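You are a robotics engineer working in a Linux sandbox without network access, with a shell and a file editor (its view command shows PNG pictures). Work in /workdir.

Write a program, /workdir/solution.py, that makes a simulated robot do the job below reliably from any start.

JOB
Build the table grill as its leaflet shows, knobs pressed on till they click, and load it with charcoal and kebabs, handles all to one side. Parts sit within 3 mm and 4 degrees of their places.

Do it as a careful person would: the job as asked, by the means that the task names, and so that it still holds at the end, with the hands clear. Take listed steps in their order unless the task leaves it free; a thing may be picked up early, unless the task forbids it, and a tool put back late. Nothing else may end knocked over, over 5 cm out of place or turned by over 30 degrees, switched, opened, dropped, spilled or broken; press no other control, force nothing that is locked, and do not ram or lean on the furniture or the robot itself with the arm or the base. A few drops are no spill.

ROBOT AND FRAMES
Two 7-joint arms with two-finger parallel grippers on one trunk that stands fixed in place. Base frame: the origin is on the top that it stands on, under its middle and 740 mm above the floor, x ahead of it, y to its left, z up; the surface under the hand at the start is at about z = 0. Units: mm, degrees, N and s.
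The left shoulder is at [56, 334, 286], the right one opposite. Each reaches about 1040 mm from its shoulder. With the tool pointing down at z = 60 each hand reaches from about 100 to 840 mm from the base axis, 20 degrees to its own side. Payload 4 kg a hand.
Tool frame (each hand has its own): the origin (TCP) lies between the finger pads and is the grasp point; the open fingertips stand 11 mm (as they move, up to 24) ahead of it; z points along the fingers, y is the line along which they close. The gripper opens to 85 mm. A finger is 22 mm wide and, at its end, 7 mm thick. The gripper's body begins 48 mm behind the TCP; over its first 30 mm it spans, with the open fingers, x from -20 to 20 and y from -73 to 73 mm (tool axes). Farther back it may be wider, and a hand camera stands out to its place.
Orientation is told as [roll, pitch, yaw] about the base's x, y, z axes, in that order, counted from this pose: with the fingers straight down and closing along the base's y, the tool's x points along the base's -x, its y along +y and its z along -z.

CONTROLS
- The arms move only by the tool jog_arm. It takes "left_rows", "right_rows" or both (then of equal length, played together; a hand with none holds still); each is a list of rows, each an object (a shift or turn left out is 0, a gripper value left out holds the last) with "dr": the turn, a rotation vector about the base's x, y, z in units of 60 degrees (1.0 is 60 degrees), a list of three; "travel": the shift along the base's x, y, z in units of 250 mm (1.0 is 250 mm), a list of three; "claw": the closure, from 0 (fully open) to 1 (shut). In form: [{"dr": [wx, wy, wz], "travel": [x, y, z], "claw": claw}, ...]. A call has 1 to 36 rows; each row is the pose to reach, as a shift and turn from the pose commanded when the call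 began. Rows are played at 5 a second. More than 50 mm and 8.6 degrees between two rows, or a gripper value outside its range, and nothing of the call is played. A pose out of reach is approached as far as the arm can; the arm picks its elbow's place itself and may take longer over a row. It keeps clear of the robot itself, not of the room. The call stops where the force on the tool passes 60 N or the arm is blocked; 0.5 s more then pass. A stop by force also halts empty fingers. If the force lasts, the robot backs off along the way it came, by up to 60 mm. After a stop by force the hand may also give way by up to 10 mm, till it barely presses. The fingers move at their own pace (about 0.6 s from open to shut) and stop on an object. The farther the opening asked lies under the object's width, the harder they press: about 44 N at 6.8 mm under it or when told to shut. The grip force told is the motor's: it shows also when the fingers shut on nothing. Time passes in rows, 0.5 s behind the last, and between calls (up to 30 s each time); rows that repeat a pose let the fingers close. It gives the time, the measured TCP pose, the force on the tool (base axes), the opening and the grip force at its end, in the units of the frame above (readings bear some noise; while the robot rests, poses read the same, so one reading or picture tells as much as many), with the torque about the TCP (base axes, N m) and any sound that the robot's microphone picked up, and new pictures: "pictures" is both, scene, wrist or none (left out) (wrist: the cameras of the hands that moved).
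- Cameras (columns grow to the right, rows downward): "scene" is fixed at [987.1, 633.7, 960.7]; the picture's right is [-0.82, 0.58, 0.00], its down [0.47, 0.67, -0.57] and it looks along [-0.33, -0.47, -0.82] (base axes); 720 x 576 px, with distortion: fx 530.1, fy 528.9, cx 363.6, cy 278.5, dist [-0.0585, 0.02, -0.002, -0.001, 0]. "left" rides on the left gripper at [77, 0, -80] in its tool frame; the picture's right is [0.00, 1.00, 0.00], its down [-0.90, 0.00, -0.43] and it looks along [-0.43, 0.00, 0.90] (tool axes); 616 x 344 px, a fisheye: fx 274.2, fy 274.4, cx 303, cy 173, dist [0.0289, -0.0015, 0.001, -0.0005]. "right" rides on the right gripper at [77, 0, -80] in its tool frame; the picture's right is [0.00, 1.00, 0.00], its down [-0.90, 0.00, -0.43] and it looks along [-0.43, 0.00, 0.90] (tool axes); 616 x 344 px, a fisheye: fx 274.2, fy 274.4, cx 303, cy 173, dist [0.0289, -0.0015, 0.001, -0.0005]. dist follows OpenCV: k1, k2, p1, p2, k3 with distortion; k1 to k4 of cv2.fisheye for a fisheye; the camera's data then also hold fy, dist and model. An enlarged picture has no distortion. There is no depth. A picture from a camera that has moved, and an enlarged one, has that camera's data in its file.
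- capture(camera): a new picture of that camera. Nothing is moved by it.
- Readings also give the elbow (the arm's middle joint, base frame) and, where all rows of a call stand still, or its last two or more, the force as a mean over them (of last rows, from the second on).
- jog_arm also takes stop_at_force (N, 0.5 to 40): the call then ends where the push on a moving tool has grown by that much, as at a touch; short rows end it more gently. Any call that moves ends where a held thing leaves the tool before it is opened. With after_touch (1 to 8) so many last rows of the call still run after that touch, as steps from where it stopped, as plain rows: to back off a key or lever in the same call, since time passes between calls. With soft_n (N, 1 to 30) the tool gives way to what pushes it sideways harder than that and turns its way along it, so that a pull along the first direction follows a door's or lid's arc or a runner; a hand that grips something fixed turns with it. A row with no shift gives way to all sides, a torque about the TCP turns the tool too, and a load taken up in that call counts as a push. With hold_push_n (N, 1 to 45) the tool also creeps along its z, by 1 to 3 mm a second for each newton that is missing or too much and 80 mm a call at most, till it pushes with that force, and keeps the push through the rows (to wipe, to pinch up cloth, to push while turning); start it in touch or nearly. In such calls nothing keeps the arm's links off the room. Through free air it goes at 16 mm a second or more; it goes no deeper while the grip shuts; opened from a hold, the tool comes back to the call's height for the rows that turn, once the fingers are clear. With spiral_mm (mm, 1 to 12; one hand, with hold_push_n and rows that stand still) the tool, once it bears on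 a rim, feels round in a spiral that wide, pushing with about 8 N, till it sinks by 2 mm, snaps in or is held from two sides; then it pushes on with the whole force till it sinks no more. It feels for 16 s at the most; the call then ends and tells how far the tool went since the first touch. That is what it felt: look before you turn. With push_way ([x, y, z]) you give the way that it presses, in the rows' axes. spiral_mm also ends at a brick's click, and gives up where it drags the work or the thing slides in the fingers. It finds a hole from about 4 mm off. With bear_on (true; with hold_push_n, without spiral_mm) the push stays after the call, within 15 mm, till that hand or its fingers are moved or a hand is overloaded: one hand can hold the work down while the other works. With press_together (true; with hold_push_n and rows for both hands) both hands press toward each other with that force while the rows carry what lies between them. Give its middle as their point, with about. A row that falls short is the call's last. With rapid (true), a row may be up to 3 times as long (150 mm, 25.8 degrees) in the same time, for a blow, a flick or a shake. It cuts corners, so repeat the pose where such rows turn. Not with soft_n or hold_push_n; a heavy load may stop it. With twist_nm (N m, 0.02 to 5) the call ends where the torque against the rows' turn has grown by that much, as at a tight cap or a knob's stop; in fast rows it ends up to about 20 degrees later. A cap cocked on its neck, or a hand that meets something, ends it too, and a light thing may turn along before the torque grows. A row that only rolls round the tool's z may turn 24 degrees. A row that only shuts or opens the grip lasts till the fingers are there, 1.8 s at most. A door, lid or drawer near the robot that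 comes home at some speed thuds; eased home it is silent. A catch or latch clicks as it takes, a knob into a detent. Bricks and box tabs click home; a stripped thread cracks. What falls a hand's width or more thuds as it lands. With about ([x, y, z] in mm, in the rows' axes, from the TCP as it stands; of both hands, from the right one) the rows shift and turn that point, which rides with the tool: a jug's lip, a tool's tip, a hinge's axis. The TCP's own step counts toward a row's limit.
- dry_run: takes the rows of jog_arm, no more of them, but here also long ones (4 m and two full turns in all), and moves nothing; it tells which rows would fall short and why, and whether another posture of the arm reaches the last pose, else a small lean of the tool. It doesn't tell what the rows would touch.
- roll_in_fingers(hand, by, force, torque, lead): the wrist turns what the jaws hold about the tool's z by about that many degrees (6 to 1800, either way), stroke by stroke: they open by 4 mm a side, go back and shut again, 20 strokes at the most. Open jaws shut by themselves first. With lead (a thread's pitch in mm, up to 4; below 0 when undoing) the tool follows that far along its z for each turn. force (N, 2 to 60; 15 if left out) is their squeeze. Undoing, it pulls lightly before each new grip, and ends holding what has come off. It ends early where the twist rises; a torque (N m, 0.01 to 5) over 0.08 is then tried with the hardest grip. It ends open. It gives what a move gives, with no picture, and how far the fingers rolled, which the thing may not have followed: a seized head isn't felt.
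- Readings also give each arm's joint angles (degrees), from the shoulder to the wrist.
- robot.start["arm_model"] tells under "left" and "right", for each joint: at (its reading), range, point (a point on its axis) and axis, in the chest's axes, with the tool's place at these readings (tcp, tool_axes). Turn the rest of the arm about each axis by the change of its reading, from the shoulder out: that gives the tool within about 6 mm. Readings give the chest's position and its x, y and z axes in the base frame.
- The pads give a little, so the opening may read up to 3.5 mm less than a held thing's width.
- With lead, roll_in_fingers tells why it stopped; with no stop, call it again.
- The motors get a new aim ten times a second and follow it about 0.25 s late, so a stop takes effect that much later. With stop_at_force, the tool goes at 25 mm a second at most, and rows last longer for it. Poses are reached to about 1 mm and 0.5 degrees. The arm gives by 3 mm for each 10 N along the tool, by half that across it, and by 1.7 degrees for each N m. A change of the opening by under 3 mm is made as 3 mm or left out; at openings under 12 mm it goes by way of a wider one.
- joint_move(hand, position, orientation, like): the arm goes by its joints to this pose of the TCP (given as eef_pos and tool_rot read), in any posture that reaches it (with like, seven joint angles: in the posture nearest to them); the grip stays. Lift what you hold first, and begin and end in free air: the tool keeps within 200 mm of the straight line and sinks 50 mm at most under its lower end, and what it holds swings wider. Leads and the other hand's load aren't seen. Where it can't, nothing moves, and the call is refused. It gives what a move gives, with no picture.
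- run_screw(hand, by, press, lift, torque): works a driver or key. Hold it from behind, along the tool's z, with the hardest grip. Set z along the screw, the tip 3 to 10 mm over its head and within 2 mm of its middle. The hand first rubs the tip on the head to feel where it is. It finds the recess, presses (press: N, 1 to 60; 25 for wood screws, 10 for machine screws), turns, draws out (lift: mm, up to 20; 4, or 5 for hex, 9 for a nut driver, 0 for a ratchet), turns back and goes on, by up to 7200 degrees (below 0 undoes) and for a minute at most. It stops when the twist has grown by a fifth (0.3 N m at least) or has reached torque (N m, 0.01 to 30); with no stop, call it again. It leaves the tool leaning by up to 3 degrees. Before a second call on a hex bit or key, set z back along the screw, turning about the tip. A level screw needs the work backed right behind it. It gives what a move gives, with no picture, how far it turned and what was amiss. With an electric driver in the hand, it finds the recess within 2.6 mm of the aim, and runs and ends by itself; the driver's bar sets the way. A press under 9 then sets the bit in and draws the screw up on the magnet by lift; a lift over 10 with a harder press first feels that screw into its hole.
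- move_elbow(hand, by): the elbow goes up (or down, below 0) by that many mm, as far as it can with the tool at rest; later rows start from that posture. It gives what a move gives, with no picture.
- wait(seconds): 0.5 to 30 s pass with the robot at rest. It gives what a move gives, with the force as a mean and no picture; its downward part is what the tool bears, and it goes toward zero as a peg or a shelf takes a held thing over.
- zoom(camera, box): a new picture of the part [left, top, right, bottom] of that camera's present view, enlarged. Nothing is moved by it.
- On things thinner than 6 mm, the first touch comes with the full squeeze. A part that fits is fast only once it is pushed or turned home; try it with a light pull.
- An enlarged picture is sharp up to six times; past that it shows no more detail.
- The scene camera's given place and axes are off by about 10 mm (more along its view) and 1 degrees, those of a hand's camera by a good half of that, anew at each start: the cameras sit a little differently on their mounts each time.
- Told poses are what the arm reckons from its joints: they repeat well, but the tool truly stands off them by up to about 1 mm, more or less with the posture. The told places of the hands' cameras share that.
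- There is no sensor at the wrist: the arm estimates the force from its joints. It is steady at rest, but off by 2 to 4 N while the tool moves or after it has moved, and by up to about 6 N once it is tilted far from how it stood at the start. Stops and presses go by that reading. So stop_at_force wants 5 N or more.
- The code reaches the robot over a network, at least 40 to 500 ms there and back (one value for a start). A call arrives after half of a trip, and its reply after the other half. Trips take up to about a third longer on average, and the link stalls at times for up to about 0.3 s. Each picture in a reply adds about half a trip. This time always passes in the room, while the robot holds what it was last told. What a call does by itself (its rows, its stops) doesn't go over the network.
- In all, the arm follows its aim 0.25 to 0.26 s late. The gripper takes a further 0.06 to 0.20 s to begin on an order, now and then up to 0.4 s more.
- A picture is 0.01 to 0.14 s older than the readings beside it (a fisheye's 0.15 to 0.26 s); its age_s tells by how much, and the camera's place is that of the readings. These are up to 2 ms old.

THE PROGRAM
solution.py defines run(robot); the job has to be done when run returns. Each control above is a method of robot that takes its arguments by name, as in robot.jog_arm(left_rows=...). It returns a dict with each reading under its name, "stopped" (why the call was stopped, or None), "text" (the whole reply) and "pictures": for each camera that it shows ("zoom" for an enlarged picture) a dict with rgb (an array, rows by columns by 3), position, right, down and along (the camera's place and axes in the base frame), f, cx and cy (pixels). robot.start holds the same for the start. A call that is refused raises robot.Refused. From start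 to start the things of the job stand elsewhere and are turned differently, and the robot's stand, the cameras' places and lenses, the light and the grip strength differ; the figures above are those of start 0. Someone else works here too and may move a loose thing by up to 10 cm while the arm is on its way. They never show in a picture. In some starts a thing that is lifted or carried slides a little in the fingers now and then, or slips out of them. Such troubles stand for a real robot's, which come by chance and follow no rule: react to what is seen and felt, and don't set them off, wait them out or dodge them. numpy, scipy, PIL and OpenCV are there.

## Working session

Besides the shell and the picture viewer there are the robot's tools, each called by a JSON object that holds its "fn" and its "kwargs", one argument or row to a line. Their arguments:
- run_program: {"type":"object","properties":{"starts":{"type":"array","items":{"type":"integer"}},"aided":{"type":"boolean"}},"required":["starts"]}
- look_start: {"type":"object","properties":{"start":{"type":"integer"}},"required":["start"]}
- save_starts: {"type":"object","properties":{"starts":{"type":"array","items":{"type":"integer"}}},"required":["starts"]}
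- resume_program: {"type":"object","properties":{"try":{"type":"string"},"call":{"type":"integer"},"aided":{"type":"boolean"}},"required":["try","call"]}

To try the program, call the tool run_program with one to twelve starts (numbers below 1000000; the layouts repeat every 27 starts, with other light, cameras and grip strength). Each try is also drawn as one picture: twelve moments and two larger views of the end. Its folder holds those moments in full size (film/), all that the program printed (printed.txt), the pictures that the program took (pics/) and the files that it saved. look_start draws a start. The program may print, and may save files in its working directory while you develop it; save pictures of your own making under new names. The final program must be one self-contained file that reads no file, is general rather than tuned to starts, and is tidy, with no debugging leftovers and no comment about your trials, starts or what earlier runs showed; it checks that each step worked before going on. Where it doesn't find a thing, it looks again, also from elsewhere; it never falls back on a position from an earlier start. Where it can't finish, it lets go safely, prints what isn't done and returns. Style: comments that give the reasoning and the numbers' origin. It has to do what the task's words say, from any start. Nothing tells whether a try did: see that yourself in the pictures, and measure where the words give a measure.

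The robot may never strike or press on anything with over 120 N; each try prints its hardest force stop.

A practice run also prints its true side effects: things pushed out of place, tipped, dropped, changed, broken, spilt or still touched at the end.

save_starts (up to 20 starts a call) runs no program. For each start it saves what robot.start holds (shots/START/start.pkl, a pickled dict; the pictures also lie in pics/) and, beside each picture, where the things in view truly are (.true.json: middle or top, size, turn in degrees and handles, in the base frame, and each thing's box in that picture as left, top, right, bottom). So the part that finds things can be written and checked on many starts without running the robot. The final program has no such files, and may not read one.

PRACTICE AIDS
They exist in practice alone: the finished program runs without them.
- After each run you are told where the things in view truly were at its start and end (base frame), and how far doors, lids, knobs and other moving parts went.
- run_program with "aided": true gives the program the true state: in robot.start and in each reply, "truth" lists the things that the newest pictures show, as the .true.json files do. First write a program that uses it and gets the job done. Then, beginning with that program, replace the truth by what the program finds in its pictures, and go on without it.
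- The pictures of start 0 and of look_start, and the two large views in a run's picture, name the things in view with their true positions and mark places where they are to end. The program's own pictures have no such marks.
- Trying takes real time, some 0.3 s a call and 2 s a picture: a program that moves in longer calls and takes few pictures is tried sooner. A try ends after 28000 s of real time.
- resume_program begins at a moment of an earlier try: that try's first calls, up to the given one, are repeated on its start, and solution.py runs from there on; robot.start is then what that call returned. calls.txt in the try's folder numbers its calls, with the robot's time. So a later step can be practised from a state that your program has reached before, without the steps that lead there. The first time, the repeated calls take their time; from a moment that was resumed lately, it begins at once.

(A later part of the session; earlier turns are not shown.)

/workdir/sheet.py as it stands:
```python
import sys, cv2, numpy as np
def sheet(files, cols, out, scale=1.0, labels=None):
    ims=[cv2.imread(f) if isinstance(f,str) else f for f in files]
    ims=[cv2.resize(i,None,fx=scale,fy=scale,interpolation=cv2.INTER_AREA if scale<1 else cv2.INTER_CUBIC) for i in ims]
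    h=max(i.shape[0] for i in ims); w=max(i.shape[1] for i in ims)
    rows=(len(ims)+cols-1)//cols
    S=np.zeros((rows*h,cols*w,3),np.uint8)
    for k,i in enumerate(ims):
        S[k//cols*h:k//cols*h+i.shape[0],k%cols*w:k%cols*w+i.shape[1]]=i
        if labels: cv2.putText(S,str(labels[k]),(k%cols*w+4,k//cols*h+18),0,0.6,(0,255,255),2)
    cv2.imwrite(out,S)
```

View /workdir/view/s1.png

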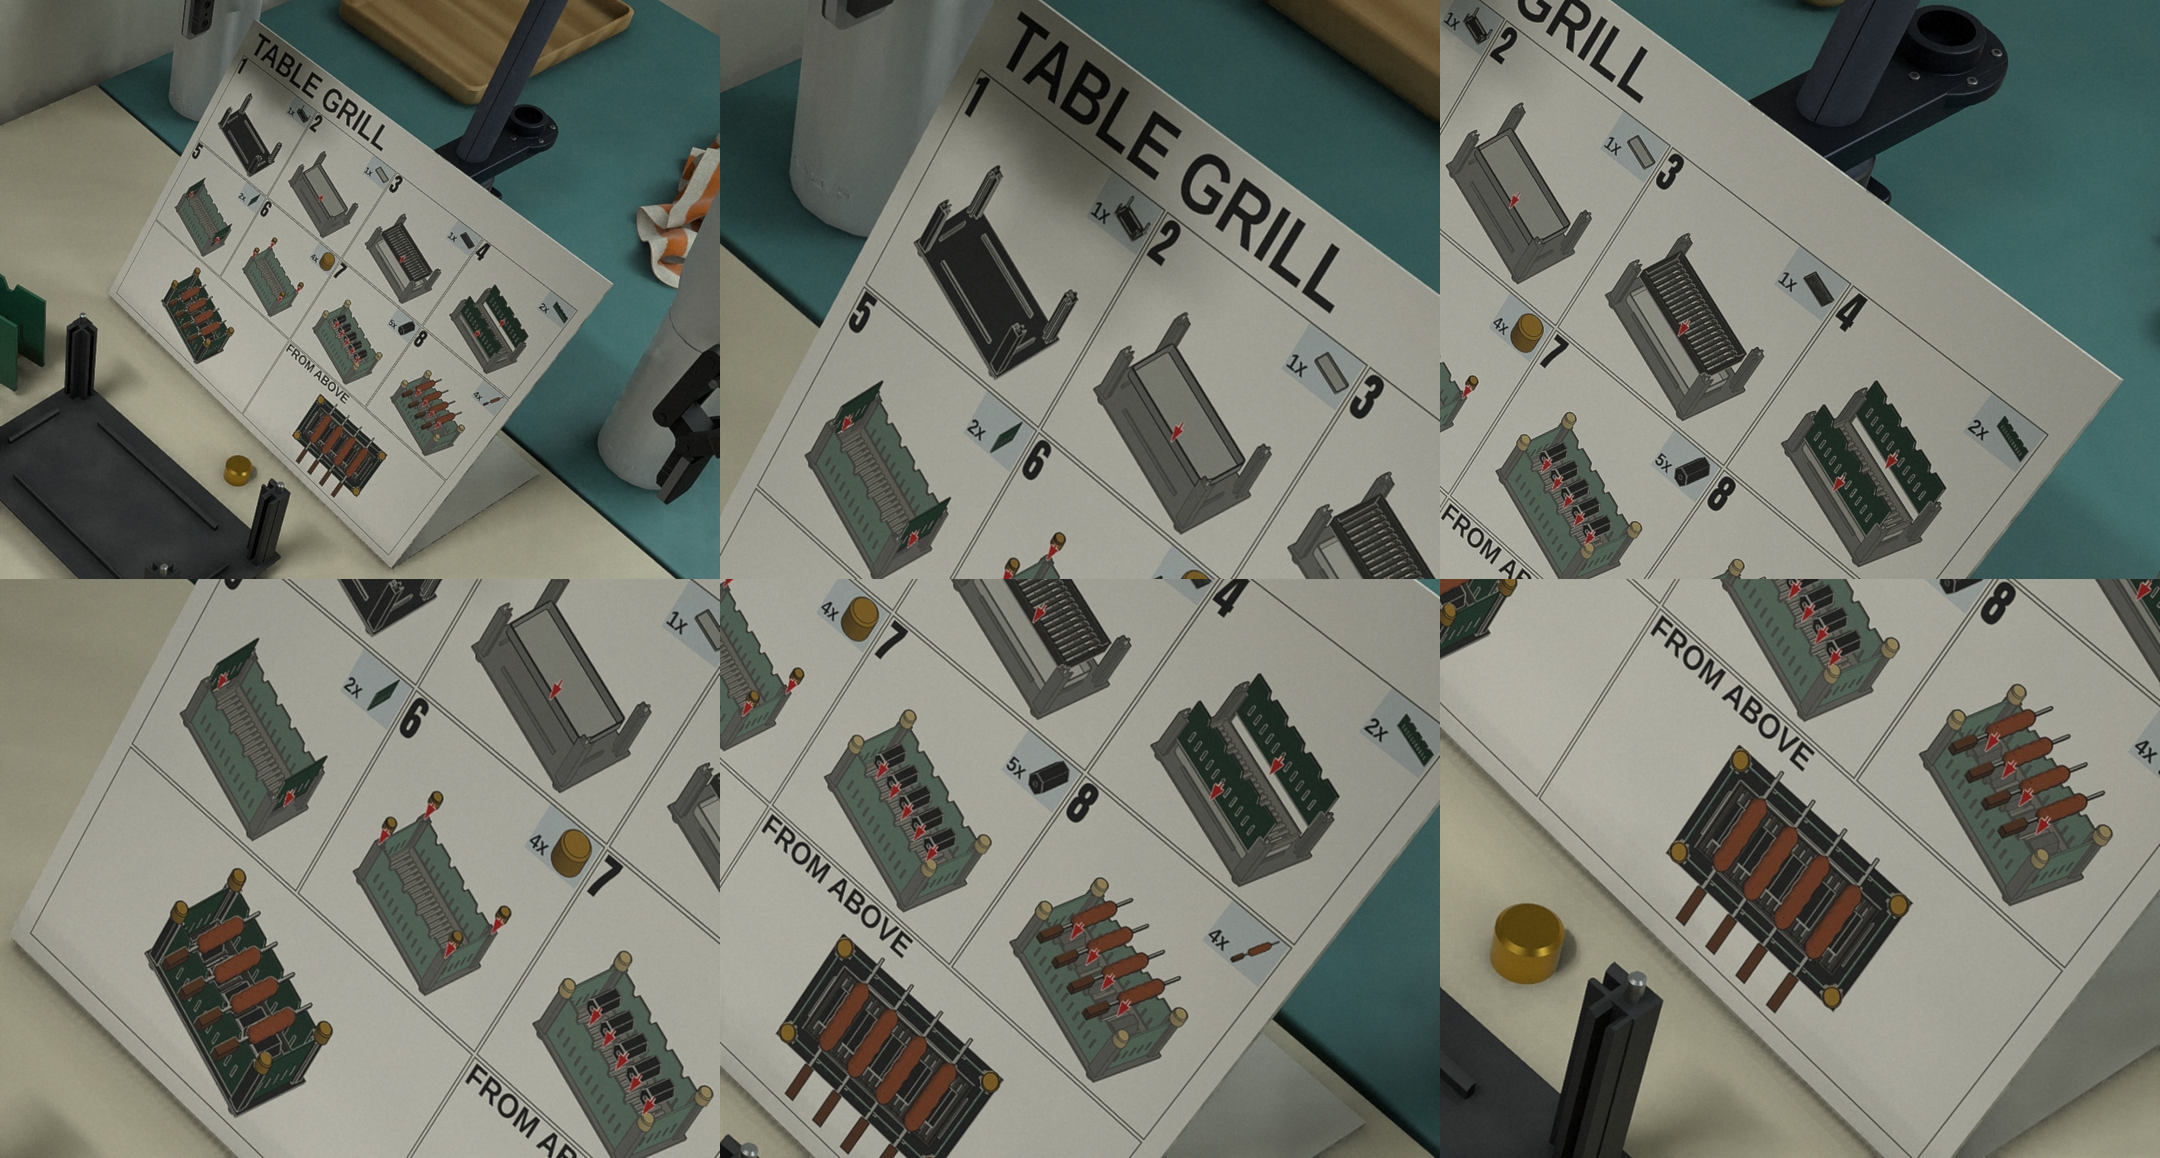

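View /workdir/view/s2.png

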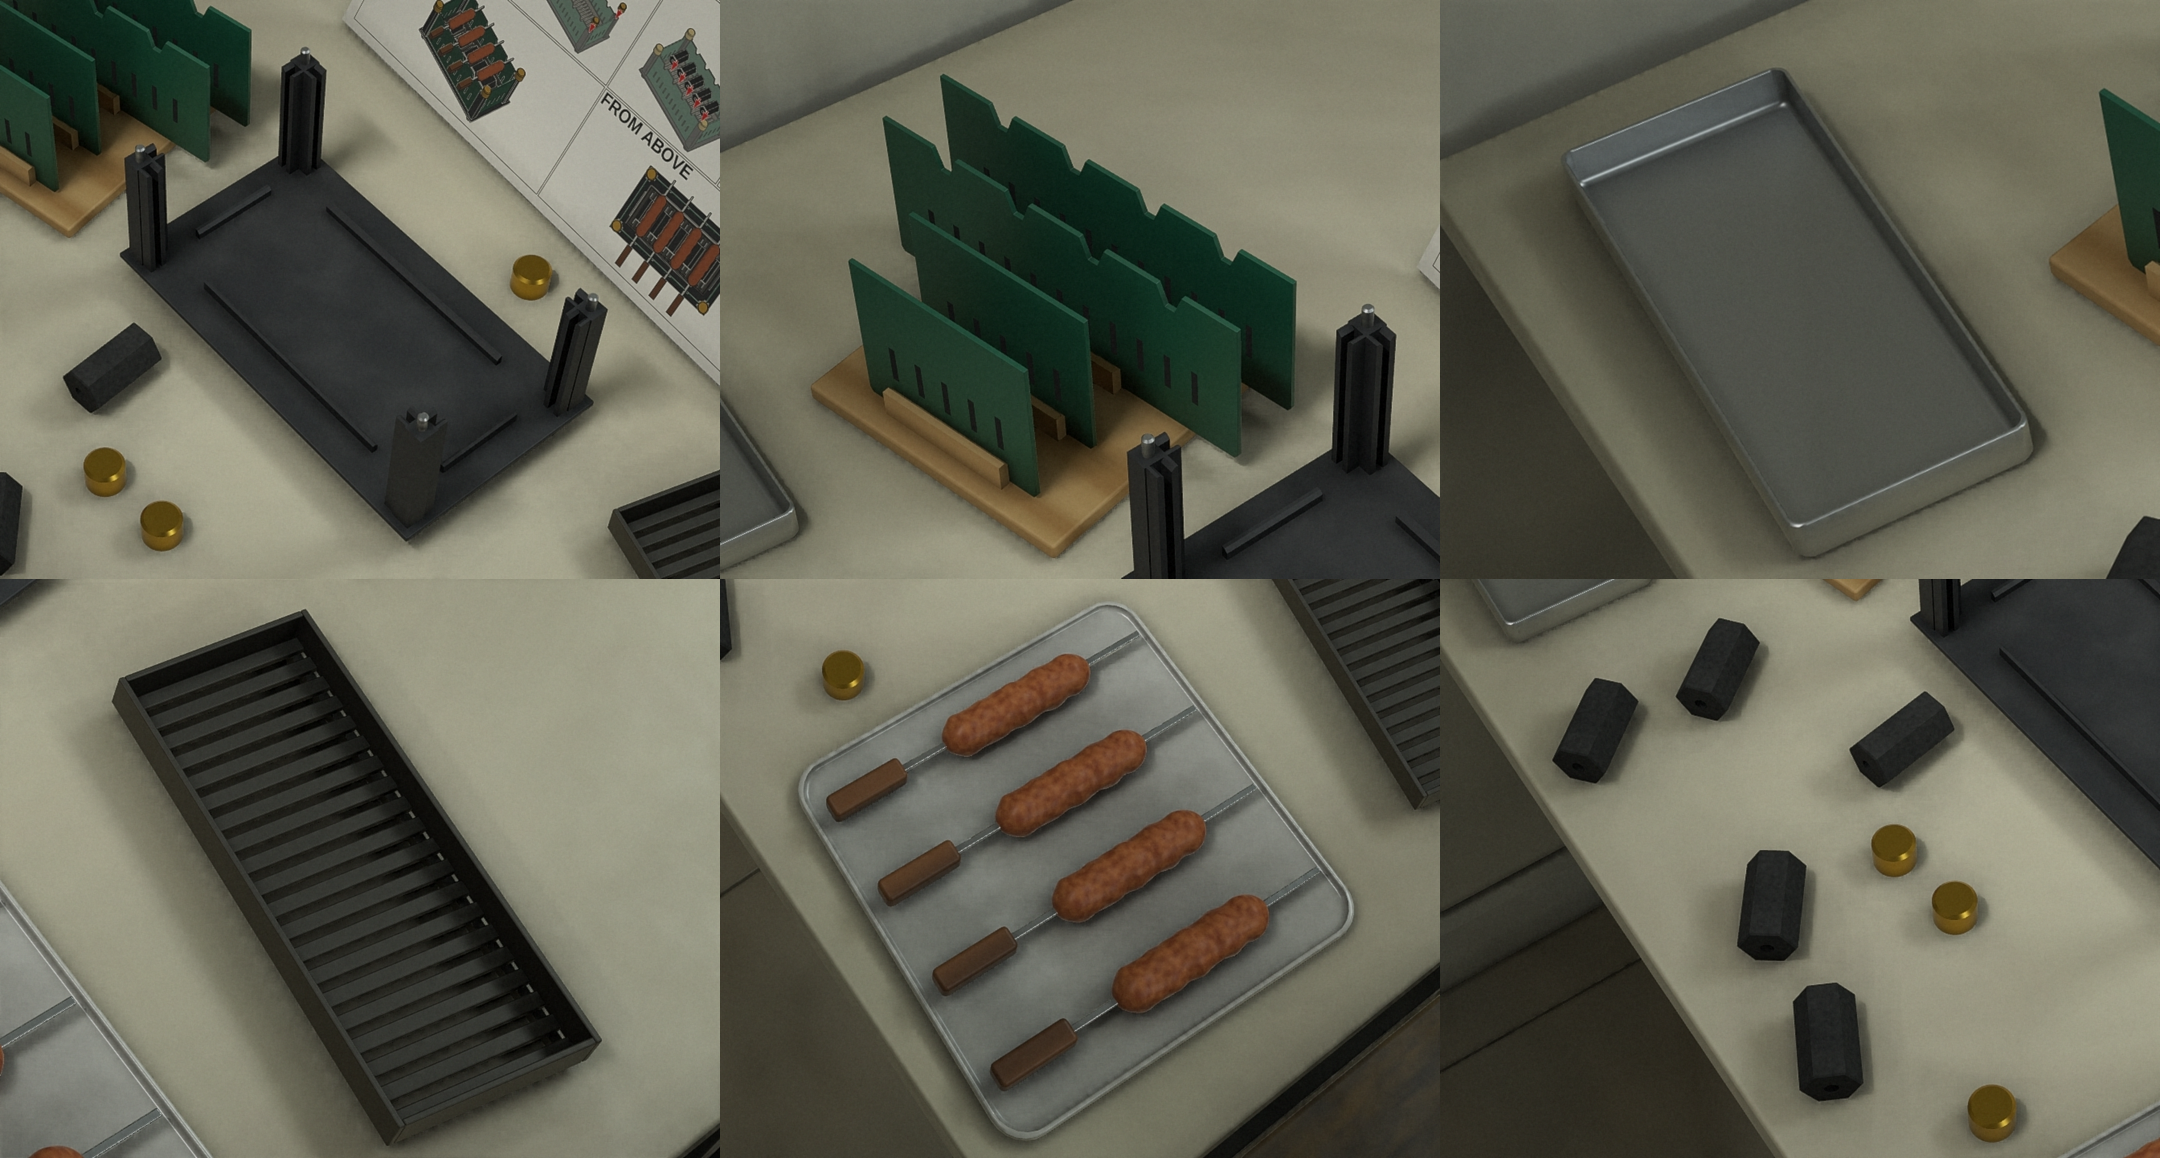

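```bash
cd /workdir; python3 -c "
from sheet import *
sheet([f'shots/{i}/pics/000_scene.png' for i in range(19,28)],3,'view/s1.png',0.9,list(range(19,28)))
sheet([f'shots/{i}/pics/000_{c}.png' for i in (3,7,10,14,15,23) for c in ('right','left')],2,'view/s2.png',1,[3,3,7,7,10,10,14,14,15,15,23,23])
"
```

```text
(no output)
```

View /workdir/view/s1.png

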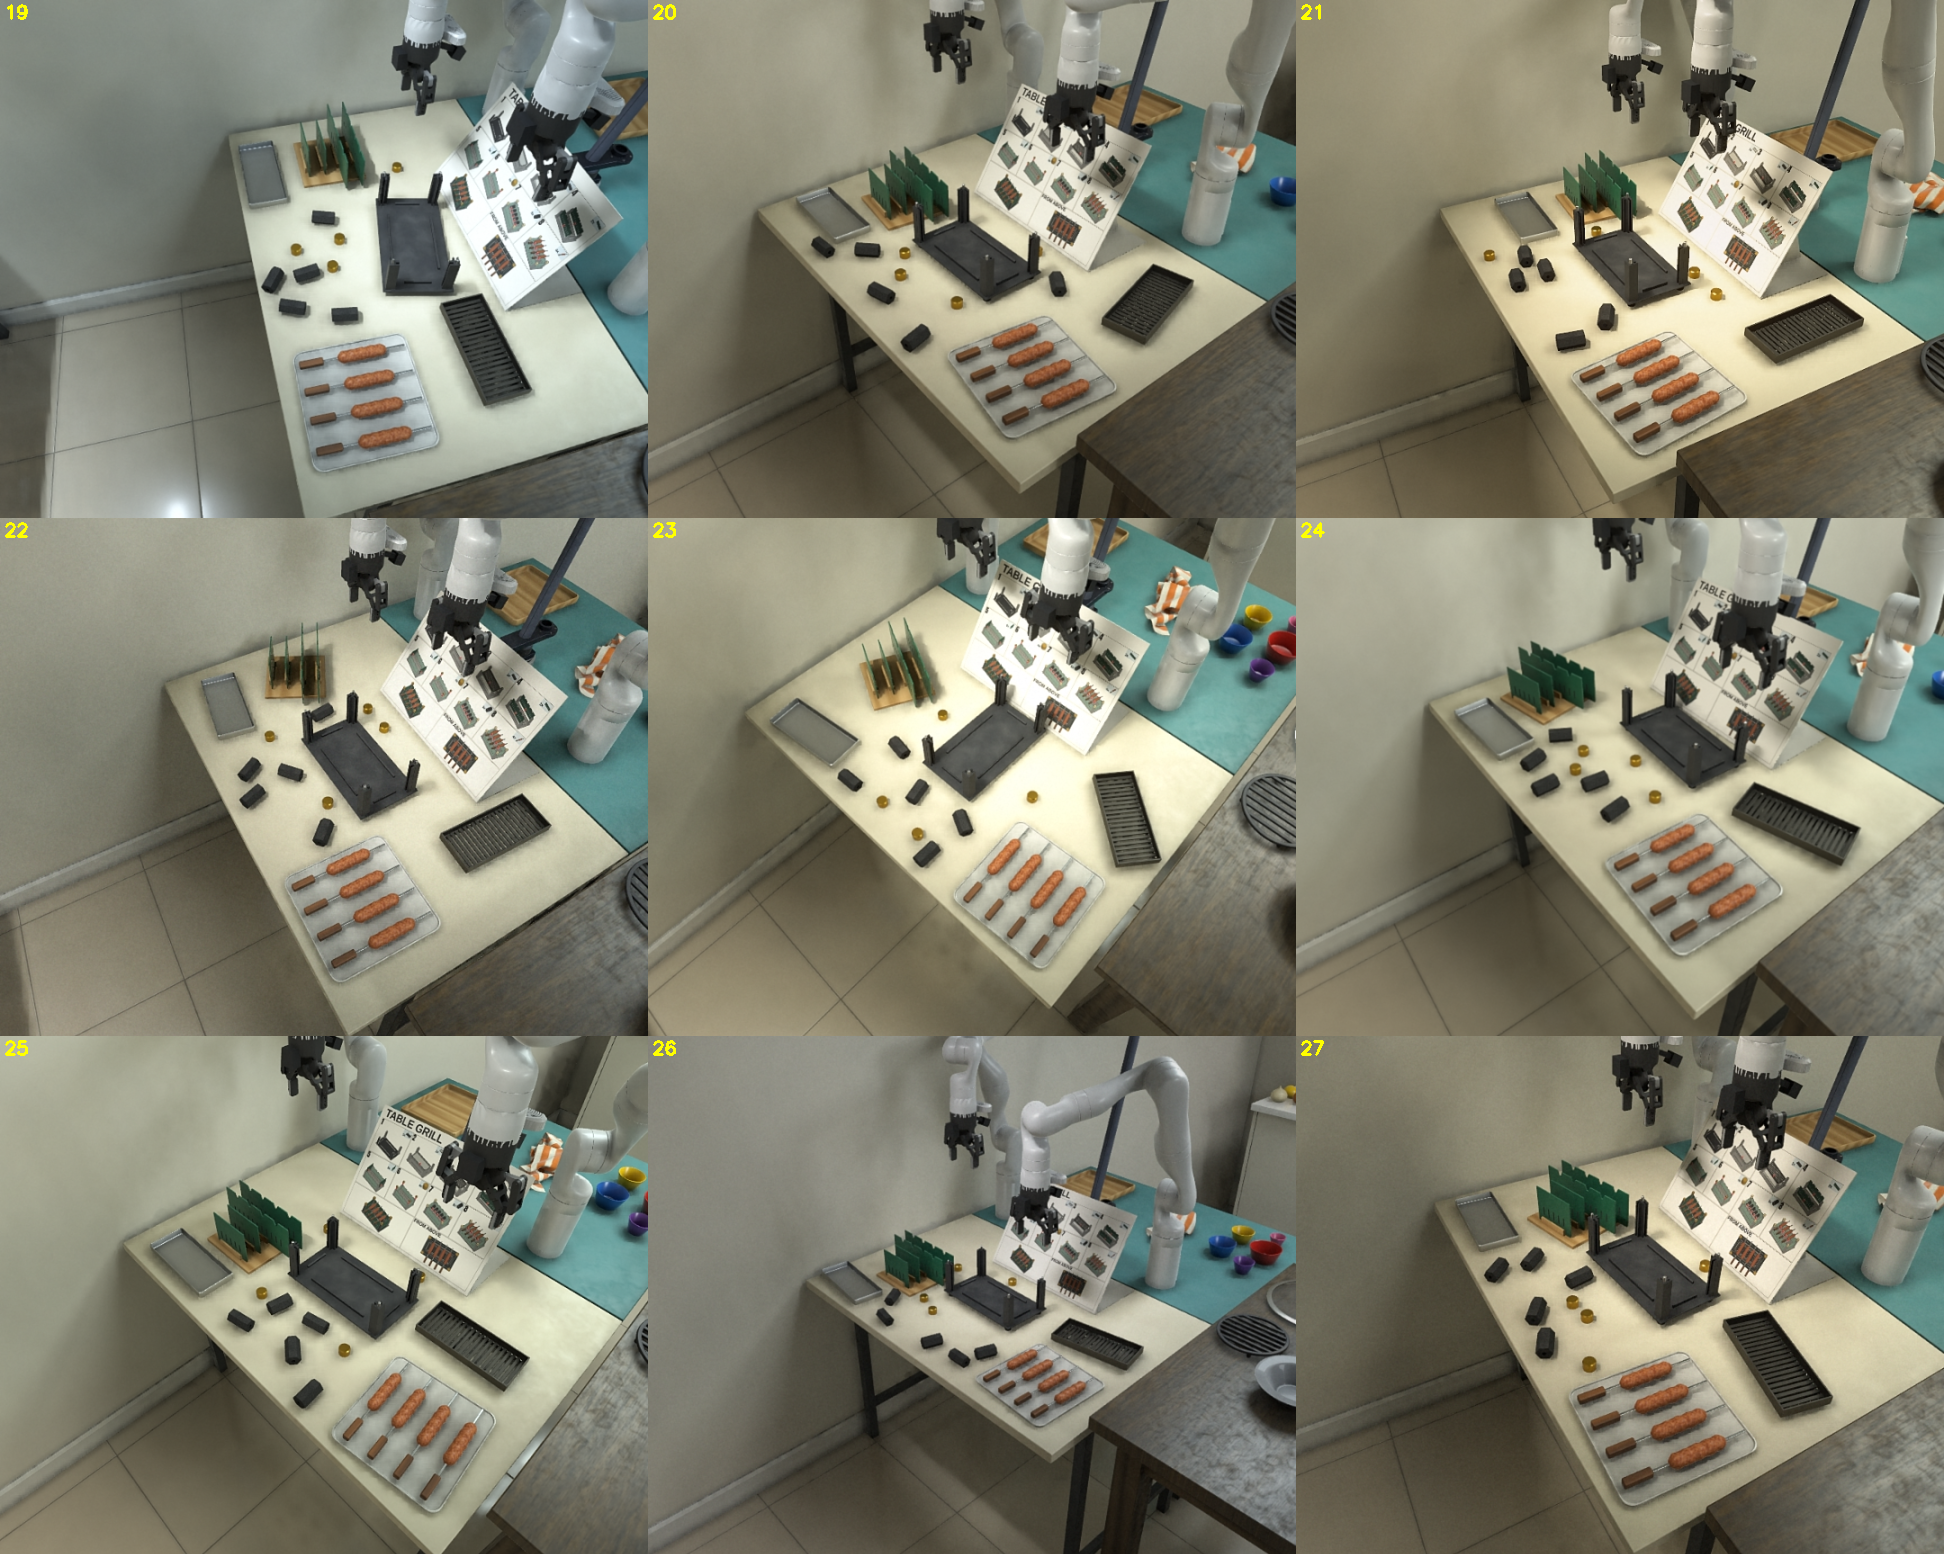

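View /workdir/view/s2.png

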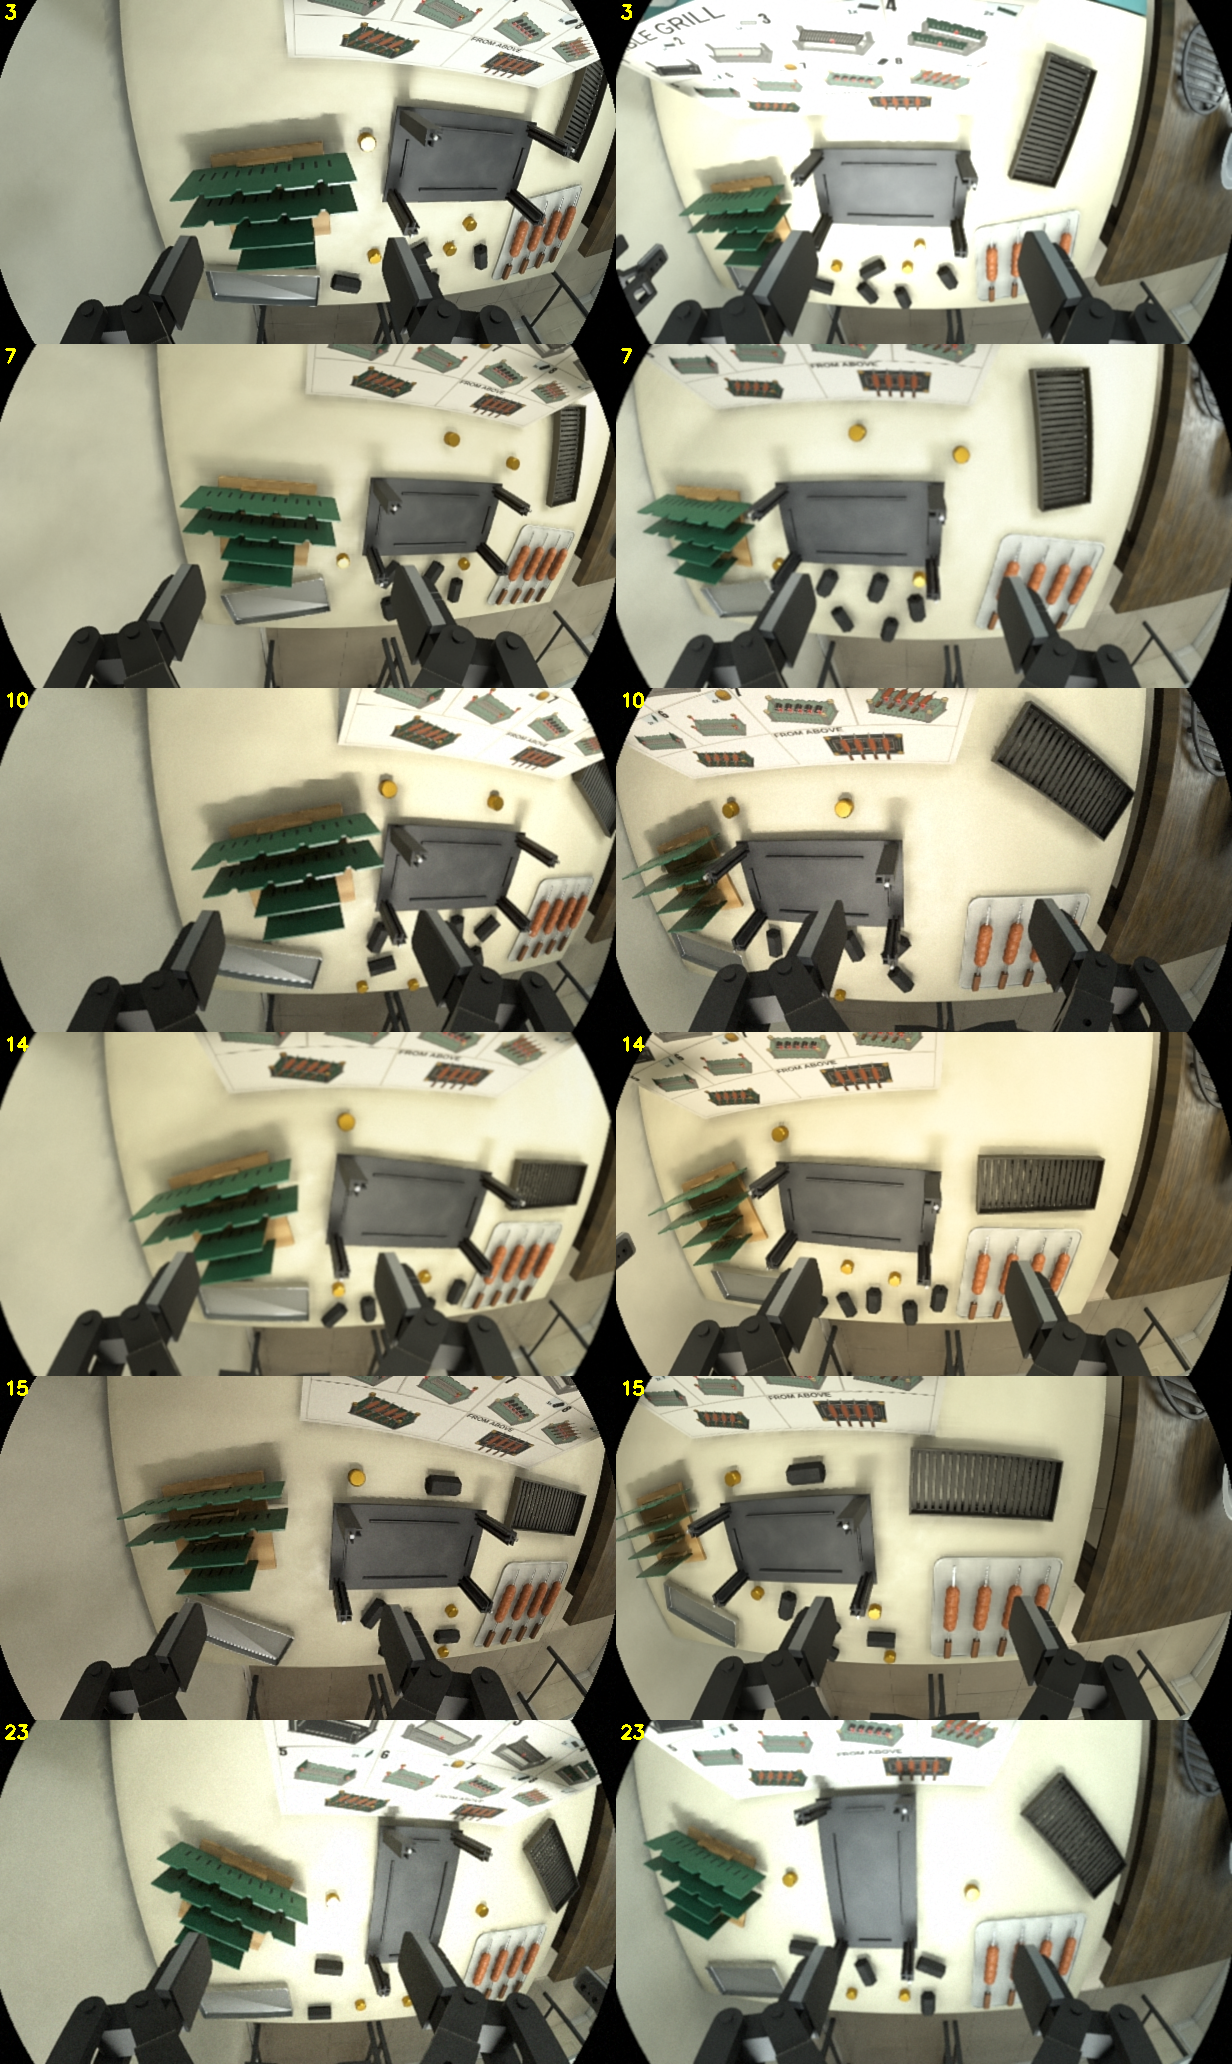

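{"fn": "look_start", "kwargs": {
  "start": 23
}}

```text
t: 0.0
left_eef_pos: [420.8, 184.9, 337.6]
left_tool_rot: [0.0, 0.0, 0.0]
left_force: [0.0, 0.0, 0.0]
left_ft_torque: [0.0, 0.0, 0.0]
left_finger_gap: 85.1
left_grasp_force: 0.0
left_joint angles: [1.5, 12.5, -25.5, 88.0, 5.4, 80.7, 152.7]
left_elbow: [148.0, 334.1, 696.9]
right_eef_pos: [362.9, -96.7, 349.9]
right_tool_rot: [0.0, 0.1, 0.1]
right_force: [0.0, 0.0, 0.0]
right_ft_torque: [0.0, 0.0, 0.0]
right_finger_gap: 85.1
right_grasp_force: 0.1
right_joint angles: [24.9, 10.5, -15.3, 87.4, 2.7, 82.6, 139.7]
right_elbow: [129.9, -304.0, 700.1]
chest position: [-0.2, -0.0, 285.8]
chest axes: [[1.0, 0.0004, 0.0], [-0.0004, 1.0, 0.0], [0.0, 0.0, 1.0]]
pictures: runs/004_start23/pics/000_scene.png, runs/004_start23/pics/000_right.png, runs/004_start23/pics/000_left.png
```

View /workdir/runs/004_start23/pics/000_scene.png

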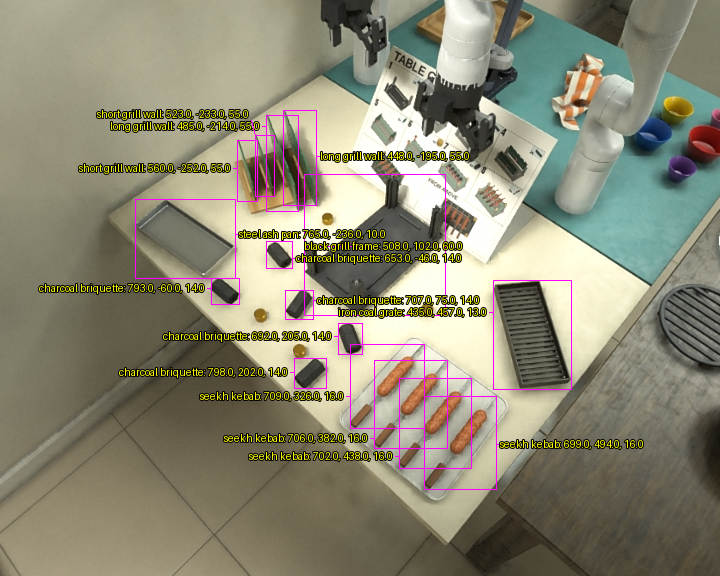

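```bash
cd /workdir; for i in 014 015 016; do cat runs/003_start0/pics/${i}_zoom.json; echo; done; python3 -c "
import cv2
for i in (2,3,8,14,15,16): print(cv2.imread(f'runs/003_start0/pics/{i:03d}_zoom.png').shape)
import pickle
for s in range(0,40,3):
    st=pickle.load(open(f'shots/{s}/start.pkl','rb'))
    for c in ('left','right'):
        p=st['pictures'][c]; print(s,c,p['rgb'].shape,p['f'],p['fy'],p['cx'],p['cy'],p['dist'],(p['position']-st[c+'_eef_pos']).round(1),p['along'])
    p=st['pictures']['scene'];print(p['rgb'].shape,p['f'],p['dist'])
"
```

```text
{"position": [291.2, -82.2, 451.0], "right": [-0.0002, 1.0, -0.0006], "down": [0.903, 0.0004, 0.4297], "along": [0.4297, -0.0004, -0.903], "f": 1020.7, "cx": 184.1, "cy": 831.4, "age_s": 0.208}
{"position": [291.2, -82.2, 451.0], "right": [-0.0002, 1.0, -0.0006], "down": [0.903, 0.0004, 0.4298], "along": [0.4298, -0.0004, -0.903], "f": 696.2, "cx": -205.0, "cy": 731.8, "age_s": 0.201}
{"position": [291.2, -82.2, 451.0], "right": [-0.0002, 1.0, -0.0005], "down": [0.903, 0.0004, 0.4298], "along": [0.4298, -0.0004, -0.903], "f": 335.5, "cx": -103.6, "cy": 719.3, "age_s": 0.215}
(579, 720, 3)
(579, 720, 3)
(579, 720, 3)
(616, 616, 3)
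(616, 616, 3)
(616, 616, 3)
0 left (344, 616, 3) 274.2 274.4 303.0 173.0 [ 0.0289 -0.0015  0.001  -0.0005] [-77.7  -0.3  80.1] [ 0.4311 -0.0014 -0.9023]
0 right (344, 616, 3) 274.2 274.4 303.0 173.0 [ 0.0289 -0.0015  0.001  -0.0005] [-76.   -0.4  79.6] [ 4.298e-01 -4.000e-04 -9.030e-01]
(576, 720, 3) 530.1 [-0.0585  0.02   -0.002  -0.001   0.    ]
3 left (344, 616, 3) 274.2 274.4 303.0 173.0 [ 0.0289 -0.0015  0.001  -0.0005] [-76.4   1.1  80.5] [ 4.302e-01 -3.000e-04 -9.027e-01]
3 right (344, 616, 3) 274.2 274.4 303.0 173.0 [ 0.0289 -0.0015  0.001  -0.0005] [-78.1  -0.3  80. ] [ 0.428   0.0016 -0.9038]
(576, 720, 3) 588.7 [-0.0585  0.02   -0.002  -0.001   0.    ]
6 left (344, 616, 3) 274.2 274.4 303.0 173.0 [ 0.0289 -0.0015  0.001  -0.0005] [-76.3   0.7  80.5] [ 4.309e-01  9.000e-04 -9.024e-01]
6 right (344, 616, 3) 274.2 274.4 303.0 173.0 [ 0.0289 -0.0015  0.001  -0.0005] [-78.6  -0.5  79.6] [ 0.428   0.0016 -0.9037]
(576, 720, 3) 622.3 [-0.0585  0.02   -0.002  -0.001   0.    ]
9 left (344, 616, 3) 274.2 274.4 303.0 173.0 [ 0.0289 -0.0015  0.001  -0.0005] [-76.9   0.8  79.8] [ 4.278e-01  7.000e-04 -9.039e-01]
9 right (344, 616, 3) 274.2 274.4 303.0 173.0 [ 0.0289 -0.0015  0.001  -0.0005] [-78.3  -0.2  79.7] [ 4.289e-01  9.000e-04 -9.034e-01]
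(576, 720, 3) 564.1 [-0.0585  0.02   -0.002  -0.001   0.    ]
12 left (344, 616, 3) 274.2 274.4 303.0 173.0 [ 0.0289 -0.0015  0.001  -0.0005] [-78.   -0.2  80.4] [ 0.4278  0.     -0.9039]
12 right (344, 616, 3) 274.2 274.4 303.0 173.0 [ 0.0289 -0.0015  0.001  -0.0005] [-75.9  -1.1  79.8] [ 4.326e-01  1.000e-04 -9.016e-01]
(576, 720, 3) 588.6 [-0.0585  0.02   -0.002  -0.001   0.    ]
15 left (344, 616, 3) 274.2 274.4 303.0 173.0 [ 0.0289 -0.0015  0.001  -0.0005] [-77.7  -0.3  80.1] [ 4.285e-01  8.000e-04 -9.035e-01]
15 right (344, 616, 3) 274.2 274.4 303.0 173.0 [ 0.0289 -0.0015  0.001  -0.0005] [-76.1  -0.1  79.8] [ 0.4299  0.001  -0.9028]
(576, 720, 3) 747.8 [-0.0585  0.02   -0.002  -0.001   0.    ]
18 left (344, 616, 3) 274.2 274.4 303.0 173.0 [ 0.0289 -0.0015  0.001  -0.0005] [-77.3   1.1  80.1] [ 0.4309 -0.0024 -0.9024]
18 right (344, 616, 3) 274.2 274.4 303.0 173.0 [ 0.0289 -0.0015  0.001  -0.0005] [-77.6  -1.   79.8] [ 0.4302 -0.0016 -0.9028]
(576, 720, 3) 747.8 [-0.0585  0.02   -0.002  -0.001   0.    ]
21 left (344, 616, 3) 274.2 274.4 303.0 173.0 [ 0.0289 -0.0015  0.001  -0.0005] [-77.9   1.2  80.2] [ 4.300e-01  3.000e-04 -9.029e-01]
21 right (344, 616, 3) 274.2 274.4 303.0 173.0 [ 0.0289 -0.0015  0.001  -0.0005] [-76.5  -1.5  79.8] [ 0.4307  0.0016 -0.9025]
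(576, 720, 3) 747.8 [-0.0585  0.02   -0.002  -0.001   0.    ]
24 left (344, 616, 3) 274.2 274.4 303.0 173.0 [ 0.0289 -0.0015  0.001  -0.0005] [-78.    0.   80.1] [ 0.4285  0.0017 -0.9036]
24 right (344, 616, 3) 274.2 274.4 303.0 173.0 [ 0.0289 -0.0015  0.001  -0.0005] [-76.   -0.7  80.1] [ 0.429   0.002  -0.9033]
(576, 720, 3) 605.6 [-0.0585  0.02   -0.002  -0.001   0.    ]
27 left (344, 616, 3) 274.2 274.4 303.0 173.0 [ 0.0289 -0.0015  0.001  -0.0005] [-77.9   0.3  80.2] [ 4.303e-01  1.000e-04 -9.027e-01]
27 right (344, 616, 3) 274.2 274.4 303.0 173.0 [ 0.0289 -0.0015  0.001  -0.0005] [-76.6  -1.1  79.7] [ 0.4308  0.     -0.9024]
(576, 720, 3) 603.7 [-0.0585  0.02   -0.002  -0.001   0.    ]
30 left (344, 616, 3) 274.2 274.4 303.0 173.0 [ 0.0289 -0.0015  0.001  -0.0005] [-77.5  -0.5  80.3] [ 0.4298 -0.0012 -0.903 ]
30 right (344, 616, 3) 274.2 274.4 303.0 173.0 [ 0.0289 -0.0015  0.001  -0.0005] [-75.9   0.6  79.7] [ 0.4295 -0.0014 -0.9031]
(576, 720, 3) 599.1 [-0.0585  0.02   -0.002  -0.001   0.    ]
33 left (344, 616, 3) 274.2 274.4 303.0 173.0 [ 0.0289 -0.0015  0.001  -0.0005] [-76.2   0.4  80.3] [ 4.321e-01 -9.000e-04 -9.018e-01]
33 right (344, 616, 3) 274.2 274.4 303.0 173.0 [ 0.0289 -0.0015  0.001  -0.0005] [-78.3   0.2  79.8] [ 0.4309 -0.0018 -0.9024]
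(576, 720, 3) 624.8 [-0.0585  0.02   -0.002  -0.001   0.    ]
36 left (344, 616, 3) 274.2 274.4 303.0 173.0 [ 0.0289 -0.0015  0.001  -0.0005] [-76.6  -1.2  80.3] [ 0.4312 -0.001  -0.9023]
36 right (344, 616, 3) 274.2 274.4 303.0 173.0 [ 0.0289 -0.0015  0.001  -0.0005] [-76.9   1.1  79.6] [ 4.305e-01 -6.000e-04 -9.026e-01]
(576, 720, 3) 567.8 [-0.0585  0.02   -0.002  -0.001   0.    ]
39 left (344, 616, 3) 274.2 274.4 303.0 173.0 [ 0.0289 -0.0015  0.001  -0.0005] [-76.9  -0.8  80.2] [ 0.4322 -0.0025 -0.9017]
39 right (344, 616, 3) 274.2 274.4 303.0 173.0 [ 0.0289 -0.0015  0.001  -0.0005] [-76.    0.9  79.9] [ 0.4323  0.0011 -0.9018]
(576, 720, 3) 747.8 [-0.0585  0.02   -0.002  -0.001   0.    ]
```

View /workdir/view/s3.png

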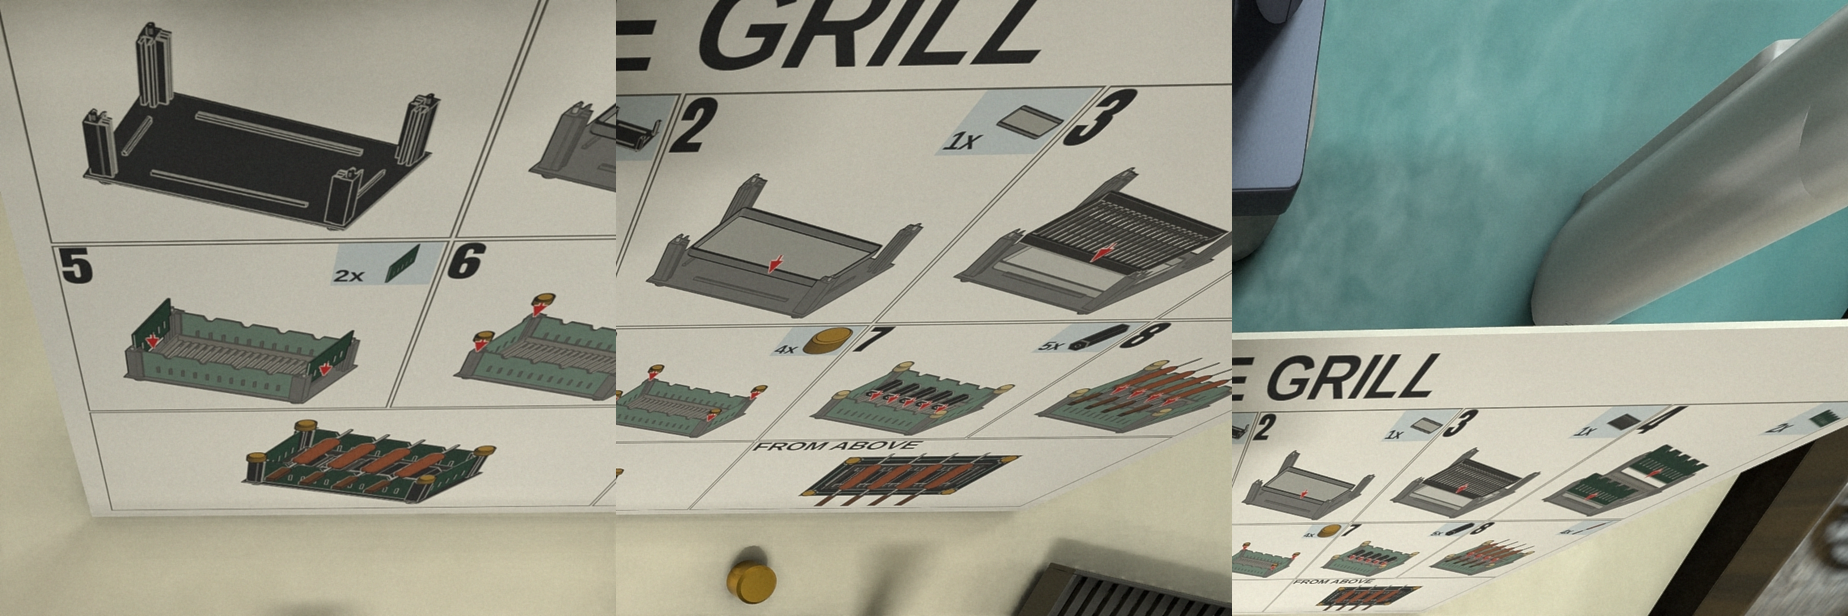

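```bash
cd /workdir; cat > dev.py <<'E'
import json,cv2,pickle,numpy as np
from scipy.spatial.transform import Rotation as Rot
from scipy.optimize import least_squares
np.set_printoptions(precision=2,suppress=True,linewidth=160)
def loadpic(base):
    d=json.load(open(base+'.json'))
    for k in ('position','right','down','along','dist'):
        if k in d: d[k]=np.array(d[k],float)
    d['rgb']=cv2.imread(base+'.png')[:,:,::-1].copy()
    return d
def ray(p,uv):
    uv=np.atleast_2d(np.array(uv,float))
    x=(uv[:,0]-p['cx'])/p['f'];y=(uv[:,1]-p['cy'])/p.get('fy',p['f'])
    return x[:,None]*p['right']+y[:,None]*p['down']+p['along']
def onz(p,uv,z=0):
    r=ray(p,uv); return p['position']+r*((z-p['position'][2])/r[:,2])[:,None]
E
python3 -c "
from dev import *
p=loadpic('runs/003_start0/pics/002_zoom')
B=onz(p,[(110,295),(391,567)]);print(B,np.linalg.norm(B[0]-B[1]))
u=(B[1]-B[0]);u/=np.linalg.norm(u)
for b,r in zip(B,ray(p,[(258,22),(612,284)])):
    t=np.dot(b-p['position'],u)/np.dot(r,u);print(p['position']+t*r)
p=loadpic('runs/003_start0/pics/001_scene')
print(onz(p,[(173,186),(414,544),(390,92),(676,335)]))
"
```

```text
[[ 346.09 -128.95   -0.  ]
 [ 349.02  286.55    0.  ]] 415.5087792503994
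[ 193.03 -127.87  256.45]
[197.5  287.61 257.56]
[[ 826.97 -423.95    0.  ]
 [ 839.01  567.13    0.  ]
 [ 150.12 -415.62   -0.  ]
 [ 156.96  572.82    0.  ]]
```

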